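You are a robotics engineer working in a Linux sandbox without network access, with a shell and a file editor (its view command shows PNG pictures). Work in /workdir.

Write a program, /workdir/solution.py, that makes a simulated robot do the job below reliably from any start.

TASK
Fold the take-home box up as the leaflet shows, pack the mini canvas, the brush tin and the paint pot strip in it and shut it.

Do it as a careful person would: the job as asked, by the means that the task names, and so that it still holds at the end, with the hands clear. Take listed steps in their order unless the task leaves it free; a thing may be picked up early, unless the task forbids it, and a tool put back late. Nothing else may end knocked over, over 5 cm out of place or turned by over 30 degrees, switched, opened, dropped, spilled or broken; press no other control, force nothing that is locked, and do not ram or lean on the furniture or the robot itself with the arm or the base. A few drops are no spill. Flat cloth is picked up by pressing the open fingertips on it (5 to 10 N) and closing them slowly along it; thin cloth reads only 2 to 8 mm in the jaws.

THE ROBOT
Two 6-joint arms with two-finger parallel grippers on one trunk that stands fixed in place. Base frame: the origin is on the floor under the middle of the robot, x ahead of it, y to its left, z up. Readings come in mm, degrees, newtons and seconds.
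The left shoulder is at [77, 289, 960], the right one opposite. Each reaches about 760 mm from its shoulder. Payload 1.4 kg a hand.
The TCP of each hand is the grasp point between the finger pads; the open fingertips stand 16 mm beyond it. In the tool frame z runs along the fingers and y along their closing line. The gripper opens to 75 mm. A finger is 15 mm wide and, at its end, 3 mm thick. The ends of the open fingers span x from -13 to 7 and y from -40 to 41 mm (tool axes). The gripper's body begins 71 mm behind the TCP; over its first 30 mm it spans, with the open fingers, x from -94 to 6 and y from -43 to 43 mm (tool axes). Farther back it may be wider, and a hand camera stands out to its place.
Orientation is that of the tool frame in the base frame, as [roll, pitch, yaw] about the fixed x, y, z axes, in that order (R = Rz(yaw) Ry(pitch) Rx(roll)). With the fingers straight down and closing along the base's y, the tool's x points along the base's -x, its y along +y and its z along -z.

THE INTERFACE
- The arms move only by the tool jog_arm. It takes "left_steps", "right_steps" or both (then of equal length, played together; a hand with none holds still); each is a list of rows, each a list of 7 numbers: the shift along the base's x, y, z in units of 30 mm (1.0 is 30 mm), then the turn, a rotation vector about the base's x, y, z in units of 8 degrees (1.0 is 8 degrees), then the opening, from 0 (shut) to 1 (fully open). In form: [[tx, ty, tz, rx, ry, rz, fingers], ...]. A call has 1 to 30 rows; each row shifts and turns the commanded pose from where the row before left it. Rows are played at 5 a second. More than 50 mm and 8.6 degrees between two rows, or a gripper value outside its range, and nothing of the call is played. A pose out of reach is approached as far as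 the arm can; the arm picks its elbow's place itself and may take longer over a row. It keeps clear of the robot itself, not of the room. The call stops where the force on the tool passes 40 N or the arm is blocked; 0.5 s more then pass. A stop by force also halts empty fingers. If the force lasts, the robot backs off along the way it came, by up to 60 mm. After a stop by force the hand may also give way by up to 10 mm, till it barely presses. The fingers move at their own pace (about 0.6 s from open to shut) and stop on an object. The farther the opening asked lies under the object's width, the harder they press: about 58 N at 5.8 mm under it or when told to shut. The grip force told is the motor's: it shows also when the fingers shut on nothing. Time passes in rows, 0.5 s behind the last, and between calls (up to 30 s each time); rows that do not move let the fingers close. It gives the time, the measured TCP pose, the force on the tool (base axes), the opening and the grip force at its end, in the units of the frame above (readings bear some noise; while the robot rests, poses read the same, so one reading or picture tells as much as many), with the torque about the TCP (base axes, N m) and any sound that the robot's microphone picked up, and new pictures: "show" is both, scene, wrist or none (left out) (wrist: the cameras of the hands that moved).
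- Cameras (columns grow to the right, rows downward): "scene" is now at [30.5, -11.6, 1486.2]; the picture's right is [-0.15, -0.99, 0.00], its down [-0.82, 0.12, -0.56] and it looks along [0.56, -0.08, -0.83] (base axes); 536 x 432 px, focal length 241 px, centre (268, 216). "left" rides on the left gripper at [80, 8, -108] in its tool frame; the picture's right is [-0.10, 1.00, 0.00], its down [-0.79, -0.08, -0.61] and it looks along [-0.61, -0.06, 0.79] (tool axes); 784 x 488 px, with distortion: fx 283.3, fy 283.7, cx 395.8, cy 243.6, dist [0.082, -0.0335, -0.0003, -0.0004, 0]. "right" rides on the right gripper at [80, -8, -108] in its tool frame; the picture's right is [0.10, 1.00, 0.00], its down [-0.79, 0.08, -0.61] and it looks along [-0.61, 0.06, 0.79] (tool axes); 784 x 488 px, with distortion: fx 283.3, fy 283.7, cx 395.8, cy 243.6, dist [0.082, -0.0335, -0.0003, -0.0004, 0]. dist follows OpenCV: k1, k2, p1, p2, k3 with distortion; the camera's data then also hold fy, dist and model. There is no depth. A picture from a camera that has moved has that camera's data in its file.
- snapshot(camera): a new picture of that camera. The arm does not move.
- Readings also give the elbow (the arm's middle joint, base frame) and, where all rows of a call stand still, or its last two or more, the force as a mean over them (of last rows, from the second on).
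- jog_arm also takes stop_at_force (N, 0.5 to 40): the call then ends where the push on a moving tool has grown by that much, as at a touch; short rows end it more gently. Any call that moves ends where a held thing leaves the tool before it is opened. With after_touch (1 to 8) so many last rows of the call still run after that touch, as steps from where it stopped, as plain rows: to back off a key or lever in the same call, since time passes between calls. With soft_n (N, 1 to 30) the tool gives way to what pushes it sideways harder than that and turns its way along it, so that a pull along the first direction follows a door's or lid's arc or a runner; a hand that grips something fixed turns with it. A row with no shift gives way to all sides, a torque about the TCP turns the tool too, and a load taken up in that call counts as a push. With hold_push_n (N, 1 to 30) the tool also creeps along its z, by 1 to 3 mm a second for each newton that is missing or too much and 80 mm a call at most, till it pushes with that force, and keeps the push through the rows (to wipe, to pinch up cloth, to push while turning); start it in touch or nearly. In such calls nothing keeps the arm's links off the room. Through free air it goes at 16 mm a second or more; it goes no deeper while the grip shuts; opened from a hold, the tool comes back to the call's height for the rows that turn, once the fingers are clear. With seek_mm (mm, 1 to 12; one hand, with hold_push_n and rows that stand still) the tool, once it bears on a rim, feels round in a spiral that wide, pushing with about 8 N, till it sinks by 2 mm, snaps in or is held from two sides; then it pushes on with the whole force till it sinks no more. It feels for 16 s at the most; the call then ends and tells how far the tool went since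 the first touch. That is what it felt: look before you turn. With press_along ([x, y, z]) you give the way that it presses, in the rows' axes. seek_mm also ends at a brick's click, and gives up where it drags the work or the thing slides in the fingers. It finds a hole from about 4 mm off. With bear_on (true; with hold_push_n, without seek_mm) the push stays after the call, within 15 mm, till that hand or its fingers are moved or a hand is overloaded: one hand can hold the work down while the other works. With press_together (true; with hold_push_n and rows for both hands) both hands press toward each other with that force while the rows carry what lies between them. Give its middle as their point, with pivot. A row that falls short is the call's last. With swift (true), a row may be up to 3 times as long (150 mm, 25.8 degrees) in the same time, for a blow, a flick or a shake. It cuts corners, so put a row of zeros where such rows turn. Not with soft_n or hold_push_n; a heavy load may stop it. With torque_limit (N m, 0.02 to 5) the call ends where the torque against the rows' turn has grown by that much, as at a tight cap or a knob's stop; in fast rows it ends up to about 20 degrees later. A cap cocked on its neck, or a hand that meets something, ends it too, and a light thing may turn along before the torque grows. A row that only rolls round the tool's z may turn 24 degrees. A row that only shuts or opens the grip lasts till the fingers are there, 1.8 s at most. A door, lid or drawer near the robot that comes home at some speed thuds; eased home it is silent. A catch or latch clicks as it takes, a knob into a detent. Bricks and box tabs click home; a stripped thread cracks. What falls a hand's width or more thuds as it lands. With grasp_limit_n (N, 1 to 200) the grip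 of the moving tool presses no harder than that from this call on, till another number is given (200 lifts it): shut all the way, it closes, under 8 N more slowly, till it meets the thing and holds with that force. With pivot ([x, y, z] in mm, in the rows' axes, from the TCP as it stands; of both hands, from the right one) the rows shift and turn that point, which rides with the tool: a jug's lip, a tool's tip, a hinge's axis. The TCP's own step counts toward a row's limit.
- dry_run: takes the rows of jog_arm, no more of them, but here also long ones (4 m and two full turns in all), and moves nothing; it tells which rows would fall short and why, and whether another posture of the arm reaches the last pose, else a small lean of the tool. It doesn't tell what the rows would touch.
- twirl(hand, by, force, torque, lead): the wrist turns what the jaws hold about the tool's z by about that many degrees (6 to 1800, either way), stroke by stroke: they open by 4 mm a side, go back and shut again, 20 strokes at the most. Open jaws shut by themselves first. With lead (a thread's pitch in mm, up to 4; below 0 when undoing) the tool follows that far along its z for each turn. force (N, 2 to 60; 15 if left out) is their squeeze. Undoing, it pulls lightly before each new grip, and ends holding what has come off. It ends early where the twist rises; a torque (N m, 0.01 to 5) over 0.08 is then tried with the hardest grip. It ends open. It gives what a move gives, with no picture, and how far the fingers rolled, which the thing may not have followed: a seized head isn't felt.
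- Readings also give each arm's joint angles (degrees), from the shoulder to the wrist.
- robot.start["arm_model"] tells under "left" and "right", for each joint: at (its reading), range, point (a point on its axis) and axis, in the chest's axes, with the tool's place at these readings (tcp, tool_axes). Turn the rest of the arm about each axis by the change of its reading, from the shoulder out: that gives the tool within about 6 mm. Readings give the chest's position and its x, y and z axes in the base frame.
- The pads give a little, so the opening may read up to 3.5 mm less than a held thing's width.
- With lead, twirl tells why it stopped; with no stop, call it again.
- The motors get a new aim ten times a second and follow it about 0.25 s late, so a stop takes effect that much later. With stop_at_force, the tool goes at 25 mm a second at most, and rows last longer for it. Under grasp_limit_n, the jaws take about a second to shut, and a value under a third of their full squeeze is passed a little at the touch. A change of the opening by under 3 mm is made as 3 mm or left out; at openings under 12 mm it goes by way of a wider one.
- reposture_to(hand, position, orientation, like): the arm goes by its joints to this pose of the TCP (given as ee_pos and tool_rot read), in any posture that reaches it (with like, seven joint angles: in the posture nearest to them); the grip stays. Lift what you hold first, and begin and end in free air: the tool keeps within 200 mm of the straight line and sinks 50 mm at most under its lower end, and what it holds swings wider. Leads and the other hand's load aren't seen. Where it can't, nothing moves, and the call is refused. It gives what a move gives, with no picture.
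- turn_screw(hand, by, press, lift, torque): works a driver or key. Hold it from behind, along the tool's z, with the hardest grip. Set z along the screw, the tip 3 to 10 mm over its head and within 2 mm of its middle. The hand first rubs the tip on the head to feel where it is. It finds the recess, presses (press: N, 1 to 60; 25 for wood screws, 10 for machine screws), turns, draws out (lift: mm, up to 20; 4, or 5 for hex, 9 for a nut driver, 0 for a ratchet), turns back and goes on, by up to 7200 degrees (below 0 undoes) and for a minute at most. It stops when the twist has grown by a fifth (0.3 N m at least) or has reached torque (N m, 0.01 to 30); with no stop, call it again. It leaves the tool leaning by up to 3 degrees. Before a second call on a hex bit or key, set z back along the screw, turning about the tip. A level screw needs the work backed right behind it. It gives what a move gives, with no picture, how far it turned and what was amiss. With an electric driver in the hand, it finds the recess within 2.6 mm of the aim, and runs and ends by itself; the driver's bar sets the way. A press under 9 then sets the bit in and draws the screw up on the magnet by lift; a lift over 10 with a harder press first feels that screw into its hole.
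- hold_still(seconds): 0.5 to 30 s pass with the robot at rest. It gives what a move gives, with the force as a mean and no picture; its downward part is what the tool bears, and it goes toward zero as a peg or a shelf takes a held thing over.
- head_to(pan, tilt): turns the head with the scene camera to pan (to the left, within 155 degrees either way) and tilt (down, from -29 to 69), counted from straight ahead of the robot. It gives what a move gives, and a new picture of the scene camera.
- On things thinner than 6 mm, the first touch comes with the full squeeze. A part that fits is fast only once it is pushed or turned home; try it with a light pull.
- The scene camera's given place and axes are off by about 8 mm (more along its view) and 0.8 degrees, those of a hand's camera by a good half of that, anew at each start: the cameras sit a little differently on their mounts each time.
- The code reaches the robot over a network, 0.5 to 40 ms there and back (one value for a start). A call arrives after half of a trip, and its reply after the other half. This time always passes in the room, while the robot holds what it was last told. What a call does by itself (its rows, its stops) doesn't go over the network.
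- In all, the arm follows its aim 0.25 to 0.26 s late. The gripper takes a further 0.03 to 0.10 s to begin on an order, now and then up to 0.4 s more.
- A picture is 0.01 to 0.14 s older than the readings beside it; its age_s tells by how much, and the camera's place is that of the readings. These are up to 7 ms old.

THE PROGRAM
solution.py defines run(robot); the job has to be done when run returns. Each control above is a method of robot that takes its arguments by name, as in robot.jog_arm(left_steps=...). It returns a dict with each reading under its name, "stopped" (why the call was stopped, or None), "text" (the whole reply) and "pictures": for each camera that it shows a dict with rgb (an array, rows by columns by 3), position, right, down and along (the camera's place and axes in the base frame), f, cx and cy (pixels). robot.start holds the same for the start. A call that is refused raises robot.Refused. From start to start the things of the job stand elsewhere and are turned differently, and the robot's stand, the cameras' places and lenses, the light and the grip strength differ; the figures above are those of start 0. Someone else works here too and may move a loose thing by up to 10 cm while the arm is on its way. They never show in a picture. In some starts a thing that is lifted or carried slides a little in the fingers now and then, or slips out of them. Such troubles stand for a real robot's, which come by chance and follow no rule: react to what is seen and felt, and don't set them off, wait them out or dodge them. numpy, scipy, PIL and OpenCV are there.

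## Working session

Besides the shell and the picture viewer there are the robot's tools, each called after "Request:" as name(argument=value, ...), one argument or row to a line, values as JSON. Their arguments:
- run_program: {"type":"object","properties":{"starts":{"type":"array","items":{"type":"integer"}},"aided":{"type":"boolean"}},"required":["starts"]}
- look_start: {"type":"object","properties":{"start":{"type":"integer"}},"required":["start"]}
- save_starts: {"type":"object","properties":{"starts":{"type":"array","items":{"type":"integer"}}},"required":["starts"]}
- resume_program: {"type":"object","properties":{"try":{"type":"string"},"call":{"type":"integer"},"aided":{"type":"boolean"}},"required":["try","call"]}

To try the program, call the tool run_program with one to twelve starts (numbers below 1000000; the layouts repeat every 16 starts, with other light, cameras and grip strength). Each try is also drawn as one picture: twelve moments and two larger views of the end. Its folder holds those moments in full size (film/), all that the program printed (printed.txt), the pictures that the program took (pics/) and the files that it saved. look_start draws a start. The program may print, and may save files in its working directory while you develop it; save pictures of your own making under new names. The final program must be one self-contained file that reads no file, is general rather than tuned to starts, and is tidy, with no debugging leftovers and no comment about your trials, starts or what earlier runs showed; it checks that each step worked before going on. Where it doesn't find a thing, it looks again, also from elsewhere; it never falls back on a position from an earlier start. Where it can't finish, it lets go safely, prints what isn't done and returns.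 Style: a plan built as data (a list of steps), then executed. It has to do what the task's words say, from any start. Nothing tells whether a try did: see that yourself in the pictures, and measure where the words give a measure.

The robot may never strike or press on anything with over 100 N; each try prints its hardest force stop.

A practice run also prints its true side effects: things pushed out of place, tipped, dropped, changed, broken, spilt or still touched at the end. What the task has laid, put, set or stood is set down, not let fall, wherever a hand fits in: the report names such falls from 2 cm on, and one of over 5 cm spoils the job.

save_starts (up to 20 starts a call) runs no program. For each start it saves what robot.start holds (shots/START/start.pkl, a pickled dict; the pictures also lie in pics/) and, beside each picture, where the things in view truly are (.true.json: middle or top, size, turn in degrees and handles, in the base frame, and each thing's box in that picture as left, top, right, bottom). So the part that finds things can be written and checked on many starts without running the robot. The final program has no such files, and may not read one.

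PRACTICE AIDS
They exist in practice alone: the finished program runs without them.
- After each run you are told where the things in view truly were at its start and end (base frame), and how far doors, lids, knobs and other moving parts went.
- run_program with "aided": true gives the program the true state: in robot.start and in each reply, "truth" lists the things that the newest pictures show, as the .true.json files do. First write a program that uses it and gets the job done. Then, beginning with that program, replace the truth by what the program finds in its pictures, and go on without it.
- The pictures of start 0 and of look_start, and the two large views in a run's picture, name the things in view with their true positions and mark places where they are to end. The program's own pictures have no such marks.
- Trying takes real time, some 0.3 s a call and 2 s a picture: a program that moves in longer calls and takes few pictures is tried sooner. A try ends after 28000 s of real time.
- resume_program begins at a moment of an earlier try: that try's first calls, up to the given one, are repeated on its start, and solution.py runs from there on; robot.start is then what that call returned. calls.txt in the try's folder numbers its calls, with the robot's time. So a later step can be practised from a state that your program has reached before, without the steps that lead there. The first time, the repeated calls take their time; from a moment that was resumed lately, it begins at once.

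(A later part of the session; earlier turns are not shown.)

```bash
cd /workdir/src; cat see.py things.py
```

```text
GLARE = 0.3  # pixels by which a bright face spreads over its edge

def sample_edges(step=5.0):
    """Points along the panels' outlines: panel, place, outward normal, and whether they lie on the panel's hinge."""
    rows = []
    for k, (name, (parent, _, _, outline)) in enumerate(PANELS.items()):
        outline = np.array(outline, float)
        for a, b in zip(outline, np.roll(outline, -1, 0)):
            length = np.linalg.norm(b - a)
            n, count = np.array([b[1] - a[1], a[0] - b[0]]) / length, int(length / step + 0.3)
            for s in (np.arange(count) + 0.5) / max(count, 1):
                p = a + s * (b - a)
                if not any(q[0] == name and inside(q[3], p + n) for q in PANELS.values()):
                    rows.append((k, *p, 0, *n, 0, parent is not None and inside(PANELS[parent][3], p + n)))
    rows = np.array(rows, float)
    return rows[:, 0].astype(int), rows[:, 1:4], rows[:, 4:7], rows[:, 7] > 0

EDGE_PANEL, EDGE_AT, EDGE_OUT, EDGE_FOLD = sample_edges()
PANEL_WALLS = [ConvexHull(p[3]).equations for p in PANELS.values()]

def on_panels(names):
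    return np.isin(EDGE_PANEL, [list(PANELS).index(n) for n in names])

def lookup(image, uv):
    """The pixels nearest to these places; zero outside the picture."""
    u, v = np.rint(uv[..., 0]).astype(int), np.rint(uv[..., 1]).astype(int)
    ok = (u >= 0) & (v >= 0) & (u < image.shape[1]) & (v < image.shape[0])
    return image[v * ok, u * ok] * ok.reshape(ok.shape + (1,) * (image.ndim - 2))

def grown(mask, by):
    return cv2.dilate(mask.astype(np.float32), cv2.getStructuringElement(cv2.MORPH_ELLIPSE, (2 * by + 1,) * 2))

def blurred(image, sigma):
    return cv2.GaussianBlur(image.astype(np.float32), (0, 0), sigma)

class View:
    """A picture made ready for finding card: the card is yellower than the table, and the robot is grey."""

    def __init__(self, cam, near, doubt):
        self.cam, self.doubt = cam, np.repeat(doubt, 3)
        self.pixel = np.linalg.norm(cam.t - near) / cam.f[0]
        self.fine = 1 if self.pixel > 2 else 2
        level = np.log(blurred(cam.rgb, 0.6 * self.fine) + 8)
        tint = level[..., :2] - level[..., 1:]
        grey = tint[(cam.mask > 0) & (np.abs(tint).sum(2) < 0.18) & (level[..., 1] < 5.45)]
        red, yellow = (tint - np.median(grey, 0) if len(grey) else tint).transpose(2, 0, 1)
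        self.colour = np.dstack([np.sqrt(blurred(cam.rgb[..., 1], 0.5 * self.fine) + 8) / 5, 1.5 * red, 1.5 * yellow])
        self.red, self.yellow, self.warmth, hue = red, yellow, red + yellow, 0.6 * yellow - red
        around = cam.project(near + np.mgrid[-150:151:10, -300:301:10, 0:1].reshape(3, -1).T)
        hues = lookup(hue, around)[lookup(self.warmth * (cam.mask == 0), around) > 0.2]
        table = min(np.percentile(hues, 30), np.percentile(hues, 90) - 0.11) if len(hues) > 20 else -0.1
        self.cold = (self.warmth < 0.13) | (cam.mask > 0)
        self.card = np.clip((hue - table - 0.04) / 0.05, 0, 1) * ~self.cold
        self.free = 1 - grown(self.cold, 2 * self.fine)
        self.free[:3] = self.free[-3:] = self.free[:, :3] = self.free[:, -3:] = 0
        gx, gy = (cv2.Sobel(self.colour, cv2.CV_32F, *d) * self.fine / 8 for d in ((1, 0), (0, 1)))
        xx, xy, yy = (gx * gx).sum(2), (gx * gy).sum(2), (gy * gy).sum(2)
        near_card = grown(blurred(self.card, 0.6 * self.fine), 2 * self.fine)
        self.grain = np.dstack([xx - yy, 2 * xy]) * (self.free * near_card / (xx + yy + 0.05 ** 2))[..., None]

    def edge_map(self, blur_mm):
        """For each pixel the direction of the card's edge there (as a doubled angle), and whether it is in plain view."""
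        sigma = max(0.7, blur_mm / self.pixel)
        return np.dstack([blurred(self.grain, sigma) * max(1, sigma / self.fine), self.free])

    def edges(self, box, chosen=True, **angles):
        """The edge points that should show: their numbers, places, and the picture's direction across them."""
        eye = self.cam.t
        R, t = (np.array(a) for a in zip(*box.world_frames(**angles).values()))
        bend = np.array([0] + [angles.get(n, box.angle[n]) for n in HINGES])
        i = np.nonzero(chosen & (~EDGE_FOLD | (bend[EDGE_PANEL] > 35)))[0]
        k = EDGE_PANEL[i]
        eyes = np.einsum('kji,kj->ki', R, eye - t)
        P = np.einsum('nij,nj->ni', R[k], EDGE_AT[i] + CARD * (eyes[k, 2:] > CARD / 2) * Z) + t[k]
        out = np.einsum('nij,nj->ni', R[k], EDGE_OUT[i])
        uv = self.cam.project(P)
        along = self.cam.project(P + np.cross(R[k, :, 2], out)) - uv
        across = along[:, ::-1] * [1, -1] / (np.linalg.norm(along, axis=1, keepdims=True) + 1e-9)
        rays = np.stack([P, P + 4 * out]) - eye
        far = np.linalg.norm(rays, axis=-1)
        first, what = np.full(far.shape, 1e9), np.full(far.shape, -1)
        for j, walls in enumerate(PANEL_WALLS):
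            d = rays @ R[j]
            s = (CARD / 2 - eyes[j, 2]) / (d[..., 2] + 1e-9)
            hit = ((eyes[j, :2] + s[..., None] * d[..., :2]) @ walls[:, :2].T + walls[:, 2]).max(-1) < 1.5
            hit &= (k != j) & (s > 0) & (s * far < first)
            first[hit], what[hit] = (s * far)[hit], j
        upward = R[:, 2, 2] * np.sign(eyes[:, 2])
        alike = (what[1] >= 0) & (np.abs(upward[what[1]] - upward[k]) < 0.25) & (out[:, 2] < 0.6)
        ok = (first[0] > far[0] - 7) & ~alike & ((P - eye) @ self.cam.R[:, 2] > 30) & (np.linalg.norm(along, axis=1) * self.pixel > 0.25)
        return i[ok], P[ok], across[ok]

    def support(self, edge_map, P, across):
        """How well the picture bears out edges at these points."""
        seen = lookup(edge_map, self.cam.project(P))
        agree = seen[..., 0] * (across[:, 0] ** 2 - across[:, 1] ** 2) + seen[..., 1] * 2 * across[:, 0] * across[:, 1]
        return ((np.clip(agree, 0, 0.7) - 0.2) * seen[..., 2]).sum(-1)

    def match(self, P, across, reach):
        """How many pixels across each point the nearest strong edge of card lies, and whether there is one."""
        uv = self.cam.project(P)
        steps = np.arange(-reach - 1, reach + 1.01, 0.5)
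        line = (uv[:, None] + steps[:, None] * across[:, None]).astype(np.float32)
        grain = cv2.remap(self.grain, line[..., 0], line[..., 1], cv2.INTER_LINEAR)[:, 1:-1]
        colour = cv2.remap(self.colour, line[..., 0], line[..., 1], cv2.INTER_LINEAR)
        agree = grain[..., 0] * (across[:, :1] ** 2 - across[:, 1:] ** 2) + grain[..., 1] * 2 * across[:, :1] * across[:, 1:]
        rise = np.linalg.norm(colour[:, 2:] - colour[:, :-2], axis=2)
        a, b, c = rise[:, :-2], rise[:, 1:-1], rise[:, 2:]
        score = np.where((b >= a) & (b >= c) & (agree[:, 1:-1] > 0.3), b / (1 + (steps[2:-2] / reach) ** 2), 0)
        n, j = np.arange(len(P)), score.argmax(1)
        between = 0.25 * (a - c)[n, j] / np.minimum((a - 2 * b + c)[n, j], -1e-6)
        between += GLARE * np.sign(colour[n, j + 4, 0] - colour[n, j, 0])
        return steps[2:-2][j] + between, score[n, j] > 0, lookup(self.free, uv) > 0

def search_place(box, views, chosen, span, turn):
    """Slides and turns the box to where its edges fit the pictures best."""
    step = 3.0 if span < 50 else 5.0
    shifts = np.mgrid[-span:span + 1:step, -span:span + 1:step, 0:1].reshape(3, -1).T
    turns = np.arange(-turn, turn + 0.1, step / 2)
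    score = np.zeros((len(turns), len(shifts))) - (shifts ** 2).sum(1) / span ** 2
    for view in views:
        _, P, across = view.edges(box, chosen)
        every, edge_map = 1 + len(P) // 150, view.edge_map(step * 0.7)
        for row, a in zip(score, turns):
            row += view.support(edge_map, (P[::every] - box.t) @ rot(Z, a).T + box.t + shifts[:, None], across[::every])
    a, s = np.unravel_index(score.argmax(), score.shape)
    return np.r_[shifts[s, :2], turns[a]]

def search_angle(box, views, name, low, high):
    """The angle of a hinge at which the panels that hang on it fit the pictures best."""
    chosen = on_panels(carried(name)) & ~(on_panels([name]) & EDGE_FOLD)
    angles = np.arange(low, high + 0.1, 1.0 if name in ('back', 'lid') else 2.5)
    score = -np.abs(angles - box.angle[name]) / 40
    for view in views:
        edge_map = view.edge_map(1.3)
        score += [view.support(edge_map, *view.edges(box, chosen, **{name: a})[1:]) for a in angles]
    return angles[score.argmax()]

class Fit:
    """Fits the box's place, its hinges and the cameras' errors to the edges in some pictures."""

    def __init__(self, box, views, place_doubt=(30, 30, 10)):
        self.box, self.views = box, views
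        self.moved = np.zeros(3 + len(HINGES) + 6 * len(views))
        self.doubt = np.r_[place_doubt, [5.0 if box.angle[n] > 8 else 0.3 for n in HINGES], np.ravel([v.doubt for v in views])]

    def camera_part(self, k):
        return slice(3 + len(HINGES) + 6 * k, 9 + len(HINGES) + 6 * k)

    def shift(self, d):
        self.moved += d
        self.box.place += d[:3]
        for name, by in zip(HINGES, d[3:]):
            self.box.angle[name] += by
        for k, view in enumerate(self.views):
            view.cam.nudge(d[self.camera_part(k)])

    def rows(self, k, chosen, reach):
        view, box = self.views[k], self.box
        i, P, across = view.edges(box, chosen)
        J = np.zeros((len(i), len(self.moved)))
        if len(i) == 0:
            return J, np.zeros(0), 0
        off, found, free = view.match(P, across, max(1.5 * view.fine, np.ceil(reach / view.pixel)))
        uv = view.cam.project(P)
        g = np.stack([((view.cam.project(P + 0.1 * e) - uv) * across).sum(1) * 10 for e in np.eye(3)], 1)

        def turning(about):
            return np.radians(np.cross(P - about, g))

        J[:, :2], J[:, 2] = g[:, :2], turning(box.t)[:, 2]
        for j, (name, (R, t)) in enumerate(list(box.world_frames().items())[1:]):
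            _, point, axis, _ = PANELS[name]
            J[:, 3 + j] = turning(R @ [*point, CARD / 2] + t) @ R @ [*axis, 0] * on_panels(carried(name))[i]
        J[:, self.camera_part(k)] = -np.c_[turning(view.cam.pivot), g]
        noise = 0.35 * view.fine * (1 + (P[:, 2] > TABLE + 5) + EDGE_FOLD[i])
        return (J / noise[:, None])[found & free], (off / noise)[found & free], free.sum()

    def refine(self, reaches, chosen=True):
        for reach in reaches:
            parts = [self.rows(k, chosen, reach) for k in range(len(self.views))]
            J, r = np.vstack([p[0] for p in parts]), np.concatenate([p[1] for p in parts])
            d = np.zeros(len(self.moved))
            for scale in np.geomspace(max(2, reach), max(1.5, reach / 5), 4):
                weight = 0.15 / (1 + ((r - J @ d) / scale) ** 2)
                self.knowledge = J.T @ (J * weight[:, None]) + np.diag(self.doubt ** -2)
                d = np.linalg.solve(self.knowledge, J.T @ (weight * r) - self.moved / self.doubt ** 2)
            self.shift(d)
        self.hits = np.array([(np.abs(p[1] - p[0] @ d) < 2).sum() for p in parts])
        self.share = self.hits / np.maximum(1, [p[2] for p in parts])

    def unexplained(self, name):
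        """Whether the pictures fail to show a panel's free edges where they are thought to be."""
        parts = [self.rows(k, on_panels([name]) & ~EDGE_FOLD, 2) for k in range(len(self.views))]
        shown = sum(p[2] for p in parts)
        return shown >= 10 and sum((np.abs(p[1]) < 2).sum() for p in parts) < 0.35 * shown

    def loosen(self, name, low, high):
        j = 3 + HINGES.index(name)
        self.box.angle[name] = search_angle(self.box, self.views, name, low, high)
        self.moved[j], self.doubt[j] = 0, 10

    def camera_spread(self, k):
        """The covariance of a camera's pose as the pictures alone give it."""
        knowledge, part = self.knowledge.copy(), self.camera_part(k)
        knowledge[part, part] -= np.diag(0.95 * self.doubt[part] ** -2)
        return np.linalg.inv(knowledge)[part, part]

def table_grid(step, height=0.0, low=(100, -750), high=(850, 600)):
    """The cells of a map of the table."""
    return np.mgrid[low[0]:high[0]:step, low[1]:high[1]:step, TABLE + height:TABLE + height + 0.5][..., 0].transpose(1, 2, 0)

def drawn(outlines, yaw, step, half):
    """Outlines turned by yaw and filled, as a square map of 2 * half + 1 cells a side."""
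    shape = np.zeros((8 * half + 4,) * 2, np.uint8)
    for outline in outlines:
        corners = (np.array(outline) @ rot(Z, yaw)[:2, :2].T / step + half) * 4 + 1.5
        cv2.fillPoly(shape, [np.rint(corners[:, ::-1]).astype(np.int32)], 1)
    return cv2.resize(shape.astype(np.float32), (2 * half + 1,) * 2, interpolation=cv2.INTER_AREA)

def best_match(likeness, grid, outlines, yaws, rim):
    """Where on a map (1: like the thing, -1: unlike it) a shape fits best: (score, x, y, yaw)."""
    step = grid[1, 0, 0] - grid[0, 0, 0]
    half = int((max(np.linalg.norm(o, axis=1).max() for o in outlines) + rim) / step) + 2
    padded, best = np.pad(likeness, half), (-9, 0, 0, 0)
    for yaw in yaws:
        shape = drawn(outlines, yaw, step, half)
        ring = grown(shape, int(rim / step + 0.5)) - shape
        score = cv2.matchTemplate(padded, (shape / shape.sum() - ring / ring.sum()) / 2, cv2.TM_CCORR)
        best = max(best, (score.max(), *grid[np.unravel_index(score.argmax(), score.shape)][:2], yaw))
    return best

def find_blank(view):
    """The flat blank's rough place, from the shape of the card in a picture."""
    grid = table_grid(6.0)
    likeness = view.cam.warp(grid, ((2 * view.card - 1) * (view.cam.mask == 0)).astype(np.float32))
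    score, *place = best_match(likeness, grid, [p[3] for p in PANELS.values()], range(0, 360, 3), 30)
    return Box(*place) if score > 0.4 else None
ITEMS = {'mini canvas': (70.0, 50.0, 16.0), 'brush tin': (100.0, 36.0, 16.0), 'paint pot strip': (112.0, 26.0, 18.0)}

def footprint(name):
    return np.array([(-1, -1), (1, -1), (1, 1), (-1, 1)]) * ITEMS[name][:2] / 2

def item_likeness(view, name):
    """For each pixel: 1 where it looks like the item's top, -1 where it looks like table or card."""
    red, yellow = view.red, view.yellow
    light = blurred(view.cam.rgb.min(2), 0.5 * view.fine)
    plain = (view.warmth < 0.17) & (np.abs(red) < 0.2) & (yellow > -0.2)
    white = np.clip((light / np.percentile(light[view.cam.mask == 0], 97) - 0.55) / 0.3, 0, 1) * plain
    teal = np.clip(-red / 0.3 - 0.3, 0, 1) * (yellow > -0.3) * blurred(view.cam.rgb[..., 1], 0.5 * view.fine)
    teal = np.minimum(teal / max(60, np.percentile(teal[teal > 20], 70) if (teal > 20).any() else 0), 1)
    if name == 'brush tin':
        score = 2 * np.maximum(teal, 0.5 * white) - 1
    elif name == 'mini canvas':
        score = 1.5 * white + 0.5 * plain - 1
    else:
        paint = (red > 0.45) | (yellow > 0.75) | (yellow < -0.2)
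        score = np.maximum(1.2 * white + 0.8 * plain, 2 * paint) - 1
    return (score * (view.cam.mask == 0)).astype(np.float32)

def find_item(view, name, near=None, span=130, floor=0.0):
    """An item's place (x, y, yaw), or None."""
    likeness, height = item_likeness(view, name), ITEMS[name][2] + floor
    low, high = ((170, -450), (750, 520)) if near is None else (near[:2] - span - 70, near[:2] + span + 70)
    grid = table_grid(3.0, height, low, high)
    score, *place = best_match(view.cam.warp(grid, blurred(likeness, 1.2 / view.pixel)), grid, [footprint(name)], range(0, 180, 6), 9)
    if score < 0.55:
        return None
    grid = table_grid(1.0, height, np.array(place[:2]) - 80, np.array(place[:2]) + 80)
    return np.array(best_match(view.cam.warp(grid, likeness), grid, [footprint(name)], place[2] + np.arange(-6, 6.1, 1), 5)[1:])

def line_steps(values, seen, band):
    """For each row of a map, the greatest change in its values across a nearly level line through that row."""
    rows, cols = np.indices(seen.shape).astype(np.float32)
    both = np.dstack([values * seen[..., None], seen]).astype(np.float32)
    steps = []
    for slope in np.arange(-0.1, 0.101, 0.01):
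        sheared = cv2.remap(both, cols, rows + np.float32(slope) * (cols - seen.shape[1] / 2), cv2.INTER_LINEAR)
        bands = cv2.blur(sheared, (1, band), anchor=(0, 0))
        weight = bands[band:, :, -1:] * bands[:-band, :, -1:]
        level = bands[..., :-1] / (bands[..., -1:] + 1e-6)
        steps.append(np.linalg.norm(((level[band:] - level[:-band]) * weight).sum(1) / (weight.sum(1) + 10), axis=1))
    return np.pad(np.max(steps, 0), (band, 0))

def first_line(steps, least):
    """The first row at which the steps peak above the least, or else the last row."""
    peaks = np.nonzero((steps > least) & (steps >= np.roll(steps, -1)))[0]
    return peaks[0] if len(peaks) else len(steps) - 1

def find_table(view, box, items):
    """The free part of the table: x of its near edge, x of the things that stand at its back, y of its left end."""
    grid, spots = table_grid(4.0), np.array(list(items.values()))
    x, y = grid[:, 0, 0], grid[0, :, 1]
    layers = (view.warmth, np.log(view.cam.rgb[..., 1] + 8.0), view.card, view.cam.mask)
    warmth, light, card, hidden = (view.cam.warp(grid, a.astype(np.float32)) for a in layers)
    covered = (card > 0.5) | (hidden > 0) | (np.linalg.norm(grid[..., None, :2] - spots[:, :2], axis=-1).min(-1) < 60)
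    seen = 1 - grown(covered, 2)
    rows, cols = x < spots[:, 0].min(), (y > box.place[1] - 250) & (y < spots[:, 1].max() + 40)
    near = x[rows][::-1][first_line(line_steps(warmth[rows][::-1, cols, None], seen[rows][::-1, cols], 4), 0.1)]
    rows, cols = (x > near + 20) & (x < near + 300), y > spots[:, 1].max()
    looks = np.dstack([1.5 * warmth, light])[rows][:, cols].transpose(1, 0, 2)
    end = y[cols][first_line(line_steps(looks, seen[rows][:, cols].T, 3), 0.065)]
    standing = cv2.erode(((warmth < 0.15) & (hidden == 0) & (grid[..., 0] > near + 200)).astype(np.uint8), np.ones((9, 17), np.uint8))
    standing = standing[:, (y > box.place[1] - 300) & (y < box.place[1] + 350)].sum(1) > 5
    return near, x[standing.argmax()] - 16 if standing.any() else x[-1], end
```

```bash
cd /workdir/src; cat plan0.py plan.py spy.py devjob.py mock.py load.py
```

```text
Step = namedtuple('Step', 'what action args done tries', defaults=((), None, 3))

def perform(job, step):
    """Tries a step until its check passes."""
    trouble = 'it did not come out right'
    for _ in range(step.tries):
        if step.done and step.done(job):
            return
        try:
            step.action(job, *step.args)
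            if not step.done:
                return
        except Trouble as reason:
            trouble = reason
            job.tell(f'TROUBLE {reason}')
            job.start_over()
    if not (step.done and step.done(job)):
        raise Trouble(trouble)
PLAN = [
    Step('find the blank and the things to pack', Job.survey),
    Step('find the hands', Job.find_hands),
    Step('make room', Job.make_room, done=lambda job: not job.in_the_way()),
    Step('lay the blank straight', Job.lay_straight),
    Step('calibrate the left hand', Job.calibrate, ('left',)),
    Step('calibrate the right hand', Job.calibrate, ('right',)),
]
import pickle, os, base64, zlib, traceback
np.set_printoptions(suppress=True, precision=1, linewidth=200)
NAMES = {'right side': 'sideN', 'left side': 'sideF', 'right front ear': 'fearN', 'left front ear': 'fearF', 'right back ear': 'bearN', 'left back ear': 'bearF', 'front wall': 'front', 'wall top': 'top', 'inner wall': 'inner', 'back wall': 'back', 'lid': 'lid', 'lid flap': 'flap', 'right lid wing': 'wingN', 'left lid wing': 'wingF'}
class Spy:
    """dev only: logs every call."""
    def __init__(self, robot):
        self.robot, self.start, self.Refused = robot, robot.start, robot.Refused
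        self.log, self.n, self.truth, self.rig, self.job, self.told = [], 0, {}, None, None, {}
        self.see(robot.start)
    def see(self, r):
        for t in r.get('truth', []) or []:
            self.truth[t['name'].replace('take-home box ', '')] = dict(t, n=self.n)
    def __getattr__(self, name):
        f = getattr(self.robot, name)
        def call(**kw):
            r = f(**kw)
            self.n += 1
            self.see(r)
            self.time = r.get('time_s', 0)
            extra = [l[:60] for l in r['text'].split('\n') if not l.startswith(('time_s', 'left_', 'right_', 'chest', 'head', 'left joints', 'right joints', 'truth', 'taken', 'stop'))]
            if r['stopped'] or extra: print('   !', self.n, (r['stopped'] or '')[:70], *extra)
            d = {k: v for k, v in r.items() if k != 'text'}
            d.update(n=self.n, call=name, kw=kw)
            if self.rig is not None:
                d['arms'] = {h: dict(goal=a.goal.copy(), side=a.side.copy(), q_cmd=a.q_cmd.copy(), error=a.error.copy(), fix=a.fix.copy(), mount_t=a.mount_t.copy(), q=a.q.copy(), gap=a.gap, load=a.load.copy()) for h, a in self.rig.arm.items()}
            if getattr(self.job, 'box', None) is not None:
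                d['box'] = (self.job.box.place.copy(), dict(self.job.box.angle))
            self.log.append(d)
            return r
        return call
    def ckpt(self, name):
        st = dict(n=self.n, clicks=self.rig.clicks, truth=self.truth, offset=self.__dict__.get('offset'), job={k: (vars(v) if k == 'box' else v) for k, v in vars(self.job).items() if k not in ('rig', 'views')}, arms={h: {k: (vars(v) if k == 'kin' else v) for k, v in vars(a).items()} for h, a in self.rig.arm.items()})
        pickle.dump(st, open(f'ck_{name}.pkl', 'wb'))
        print('CKPT', name, self.n)
    def save(self):
        pickle.dump(self.log, open('log.pkl', 'wb'))
    def angles(self):
        return {v: self.truth[k]['now'] for k, v in NAMES.items() if k in self.truth}
    def state(self, full=False):
        if 'take-home box' not in self.truth: return ''
        b = self.truth['take-home box']
        a = self.angles()
        a['box'] = np.array([*b['centre'], b['yaw'] % 360, b['tilt']], float)
        old = {} if full else self.told
        new = {k: v for k, v in a.items() if np.abs(v - old.get(k, 0)).max() > 1.2}
        old.update(new)
        return ' '.join(f"{k}={','.join(f'{x:.0f}' for x in np.atleast_1d(v))}" for k, v in new.items())

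def begin(robot):
    spy = Spy(robot)
    if 'RESUME' in globals():
        st = pickle.loads(zlib.decompress(base64.b64decode(RESUME)))
        rig = Rig.__new__(Rig); rig.robot, rig.reply, rig.arm, rig.clicks = spy, robot.start, {}, st.get('clicks', 0)
        for h, v in st['arms'].items():
            a = Arm.__new__(Arm); vars(a).update(v)
            k = Kin.__new__(Kin); vars(k).update(v['kin']); a.kin = k
            rig.arm[h] = a
        spy.n = st['n']; spy.truth = {**st['truth'], **spy.truth}; spy.offset = st['offset']
    else:
        rig = Rig(spy)
    spy.rig = rig
    return spy, rig, st if 'RESUME' in globals() else None
def _tell(self, tag, h=None, fit=None, item=None):
    spy = self.rig.robot
    f = lambda v, k=0: ','.join(f'{x:.{k}f}' for x in np.atleast_1d(v))
    out = f'{spy.n} {tag}'
    if fit is not None:
        out += f' [{f(fit.hits)}|{f(100 * fit.share)}%]'
        if tag.endswith('aim'): out += f' {h[0]} {f(fit.moved[-6:], 1)}'
        elif 'take-home box' in spy.truth:
            b = spy.truth['take-home box']
            off = fit.box.place - [*b['centre'][:2], b['yaw'] % 360]
            if spy.__dict__.get('offset') is None or tag.startswith('table'): spy.offset = off
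            bad = {k: (fit.box.angle[k], v) for k, v in spy.angles().items() if abs(fit.box.angle[k] - v) > 3.5}
            out += f' off={f(off - spy.offset, 1)} ' + ' '.join(f'{k}:{a:.0f}/{v:.0f}' for k, (a, v) in bad.items())
        else:
            out += f' {f(fit.box.place)} ' + ' '.join(f'{k}={a:.0f}' for k, a in fit.box.angle.items() if abs(a - spy.told.get(k, 0)) > 3)
            spy.told.update({k: a for k, a in fit.box.angle.items() if abs(a - spy.told.get(k, 0)) > 3})
    elif h is not None:
        a, Rb, tb = self.rig.arm[h], self.box.R, self.box.t
        p, R = a.true(); pg, Rg = self.here(h)
        out += f" {h[0]} {f(Rb.T @ (p + R @ TIP - tb))} e={f(Rb.T @ (p - pg))}/{f(Rb.T @ rotvec(R @ Rg.T))} F={f(Rb.T @ a.force)} g={a.gap}/{self.rig.reply[h + '_finger_force']:.0f}"
    if item is not None:
        out += f' at {f(self.items[item])}'
        if item in spy.truth: out += f" true {f(spy.truth[item]['centre'])},{spy.truth[item]['yaw'] % 180:.0f}"
    print(out, spy.state())
Worker.tell = _tell
Worker.ck = lambda self, name: self.rig.robot.ckpt(name)

def dev(robot, steps):
    import contextlib, io, sys
    text = io.StringIO()
    with contextlib.redirect_stdout(sys.stdout if 'MOCK' in globals() else text):
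        spy, rig, st = begin(robot)
        job = spy.job = Job(rig)
        if st:
            vars(job).update(st['job'])
            job.box = Box(*st['job']['box']['place'], st['job']['box']['angle'])
        end = 'END'
        try:
            for step in steps:
                if isinstance(step, str):
                    spy.ckpt(step)
                    continue
                if not isinstance(step, Step):
                    step = Step(str(step[0]), step[0] if callable(step[0]) else getattr(Job, step[0]), step[1:], None, 1)
                print(f'== {step.what[:40]} t={getattr(spy, "time", 0) if "time" in vars(spy) else 0:.0f}')
                perform(job, step)
                if 'AFTER' in globals(): AFTER(step)
        except Exception as e:
            traceback.print_exc(file=sys.stdout)
            end = f'FAILED {step.what}: {e!r}'[:150]
        print(end)
        spy.save()
    open('log.txt', 'w').write(text.getvalue())
    print(end)
import os,pickle,sys,time,json,numpy as np
os.makedirs('/tmp/mock',exist_ok=True); os.chdir('/tmp/mock')
def mock(S,verbose):
    G={'__name__':'x'}; exec(compile(open('/workdir/solution.py').read(),'solution.py','exec'),G)
    st=pickle.load(open(f'/workdir/shots/{S}/start.pkl','rb'))
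    TR={}
    for cam in ('scene','left','right'): TR.update({t['name']:t for t in json.load(open(f'/workdir/shots/{S}/pics/000_{cam}.true.json'))['things']})
    T=[0.0]
    class Fake:
        start=st; Refused=Exception
        def __getattr__(self,n):
            def f(**k):
                rows=len(k.get('left_steps') or k.get('right_steps') or [])
                T[0]+=0.2*rows+0.5*(rows>0)+k.get('seconds',0)
                return dict({a:b for a,b in st.items() if a!='truth'},stopped=None,text='time_s',left_finger_force=10,right_finger_force=10)
            return f
    def take(self,reply):
        self.reply=reply
        for a in self.arm.values(): a.q=a.goal+a.flex(a.goal,a.load); a.gap=max(a.opening,2.5)
    W=G['Worker']; G['Rig'].take=take; G['Rig'].settle=lambda *a,**k: False
    NEAR={0:364,1:292,2:352,3:225,4:225,5:256,6:192,7:250,8:215,9:292,10:196,11:260,12:264,13:240,14:360,15:240}
    def survey(self):
        self.park('left','right'); b=TR['take-home box']; self.box=G['Box'](*b['centre'][:2],b['yaw']%360)
        self.items={n:np.array([*TR[n]['centre'][:2],TR[n]['yaw']]) for n in G['ITEMS']}
        self.near=NEAR[S]; self.back=self.near+365; self.end=b['centre'][1]+600
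    def look(self,*hands,**k): self.watch(*[h for h in hands if h not in self.busy])
    def reg(self,h,*a,**k): self.rig.arm[h].seen=self.rig.arm[h].seen or [0]; return True
    slide=W.slide
    def sl(self,name,to): slide(self,name,to); self.items[name]=np.r_[to,self.items[name][2]]; verbose and print('  slide',name,to)
    class V: cam=type('C',(),dict(rgb=np.zeros((488,784,3),np.uint8)))
    W.survey,W.look,W.register,W.slide=survey,look,reg,sl
    W.view=lambda *a,**k: V; W.sight=W.find_items=W.tell=W.confirm=lambda *a,**k: None
    W.lay_straight=lambda self: self.place(self.work_x(),G['WORK_Y'])
    G['find_tips']=lambda *a: None
    if 'Job' in G and hasattr(G['Job'],'mock'): G['Job'].mock()
    G['Spy'].ckpt=lambda *a,**k: None; G['Spy'].save=lambda s: None; G['Spy'].state=lambda *s: ''
    G['MOCK']=True
    BOX={'body':([-94,-43,-150],[6,43,-71]),'cam':([62,-22,-126],[98,22,-92]),'wrist':([-84,-40,-270],[-4,40,-150]),'fing':([-64,-23,-71],[7,23,-45])}
    JOB=[]; WORST={}
    init=W.__init__
    def ini(self,*a): init(self,*a); JOB.append(self)
    W.__init__=ini
    def pts(lo,hi,n=4): return np.stack(np.meshgrid(*[np.linspace(a,b,n) for a,b in zip(lo,hi)]),-1).reshape(-1,3)
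    def dist(P,lo,hi): return np.linalg.norm(np.maximum(0,np.maximum(lo-P,P-hi)),axis=1).min()
    def note(k,d):
        if d<WORST.get(k,1e9): WORST[k]=d
    play=G['Rig'].play
    def pl(self,paths,**k):
        j=JOB[0]; O={}
        if j.box is None or os.environ.get('FAST'): return play(self,paths,**k)
        for name,(R,t) in j.box.world_frames().items():
            poly=np.array(G['PANELS'][name][3],float)
            P=np.concatenate([np.linspace(a,b,10) for a,b in zip(poly,np.roll(poly,-1,0))])
            O[name]=np.c_[P,np.full(len(P),1.4)]@R.T+t
        n=max(len(p) for p in paths.values())
        for i in list(range(0,n,3))+[n-1]:
            S_={}
            for h,a in self.arm.items():
                q,g=(paths[h][min(i,len(paths[h])-1)][:2]) if h in paths else (a.goal,a.opening)
                S_[h]=(*a.true(q,0*q),g)
            for h in paths:
                p,R,g=S_[h]; po,Ro,_=S_['left' if h=='right' else 'right']
                for part,(lo,hi) in BOX.items():
                    lo,hi=np.array(lo,float),np.array(hi,float)
                    if part=='fing': lo[1]-=g/2; hi[1]+=g/2
                    Wp=pts(lo,hi)@R.T+p
                    note((h[0],part,'table'),Wp[:,2].min()-730)
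                    note((h[0],part,'BACK'),np.maximum(j.back+0.3*(Wp[:,2]-730)-Wp[:,0],Wp[:,2]-1000).min()-10)
                    if Wp[:,2].min()<990:
                        for name,P in O.items(): note((h[0],part,name),dist((P-p)@R,lo,hi)+6)
                    if np.linalg.norm(p-po)<400:
                        for o,(l2,h2) in BOX.items(): note((h[0],part,'other-'+o),dist((Wp-po)@Ro,np.array(l2),np.array(h2))-15)
        return play(self,paths,**k)
    G['Rig'].play=pl
    def report(step):
        w=sorted((d,k) for k,d in WORST.items() if d<10)[:3]; WORST.clear()
        if w: print('  near:',step.what[:28],[(' '.join(k),round(d)) for d,k in w])
    G['AFTER']=report
    import io,contextlib
    t=time.time(); text=io.StringIO()
    with contextlib.redirect_stdout(text): G['run'](Fake())
    L=[l for l in text.getvalue().split('\n') if l and l!='END' and (verbose or not l.startswith(('==','stroke')))]
    L=[l for i,l in enumerate(L) if l not in L[:i]]
    return '\n'.join(L+[f'mock {S}: sim {T[0]:.0f}s cpu {time.time()-t:.1f}s'])
if __name__=='__main__':
    from multiprocessing import Pool
    os.environ['OMP_NUM_THREADS']='1'
    S=[int(a) for a in sys.argv[1:]] or [3]
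    print('\n'.join(Pool(2).starmap(mock,[(s,bool(os.environ.get('V'))) for s in S])))
import os,glob,pickle,sys,json,time
D='/workdir/src'
for f in ('kin','cam','model','see','things','arm'):
    if os.path.exists(f'{D}/{f}.py'): exec(compile(open(f'{D}/{f}.py').read(),f+'.py','exec'))
np.set_printoptions(suppress=True,precision=1,linewidth=200)
def rundir(n,s='*'): return glob.glob(f'/workdir/runs/{n:03d}_start{s}')[0]
def log(n,s='*'): return pickle.load(open(rundir(n,s)+'/log.pkl','rb'))
def tile(ims,cols,out='/workdir/pics/a.png',f=1):
    h=max(i.shape[0] for i in ims);w=max(i.shape[1] for i in ims)
    W=np.zeros((h*((len(ims)+cols-1)//cols),w*cols,3),np.uint8)
    for i,im in enumerate(ims): W[(i//cols)*h:(i//cols)*h+im.shape[0],(i%cols)*w:(i%cols)*w+im.shape[1]]=im
    cv2.imwrite(out,cv2.resize(W[...,::-1],None,fx=f,fy=f,interpolation=cv2.INTER_AREA))
NAMES={'right side': 'sideN', 'left side': 'sideF', 'right front ear': 'fearN', 'left front ear': 'fearF', 'right back ear': 'bearN', 'left back ear': 'bearF', 'front wall': 'front', 'wall top': 'top', 'inner wall': 'inner', 'back wall': 'back', 'lid': 'lid', 'lid flap': 'flap', 'right lid wing': 'wingN', 'left lid wing': 'wingF'}
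def true_box(things):
    T={t['name'].replace('take-home box ',''):t for t in things}
    b=T['take-home box']
    return Box(*b['centre'][:2],b['yaw']%360,{**dict.fromkeys(HINGES,0.0),**{v:T[k]['now'] for k,v in NAMES.items() if k in T}})
def show(view,box,sc=1,crop=None):
    im=cv2.resize(view.cam.rgb,None,fx=sc,fy=sc,interpolation=cv2.INTER_CUBIC)
    i,P,ac=view.edges(box); off,found,free=view.match(P,ac,1.5*view.fine)
    for uv,o,f,fr in zip((view.cam.project(P)+.5)*sc-.5,off,found,free):
        if np.abs(uv).max()<5000: cv2.circle(im,tuple(np.rint(uv*16).astype(int)),20,(0,0,255) if not fr else (0,255,0) if f and abs(o)<.8*view.fine else (255,0,0),-1,cv2.LINE_AA,4)
    if crop:
        u=(view.cam.project(box.t+box.R@[0,80,0])*sc).astype(int); x0=max(0,u[0]-crop[0]//2); y0=max(0,u[1]-crop[1]//2)
        im=im[y0:y0+crop[1],x0:x0+crop[0]]
    return im
```

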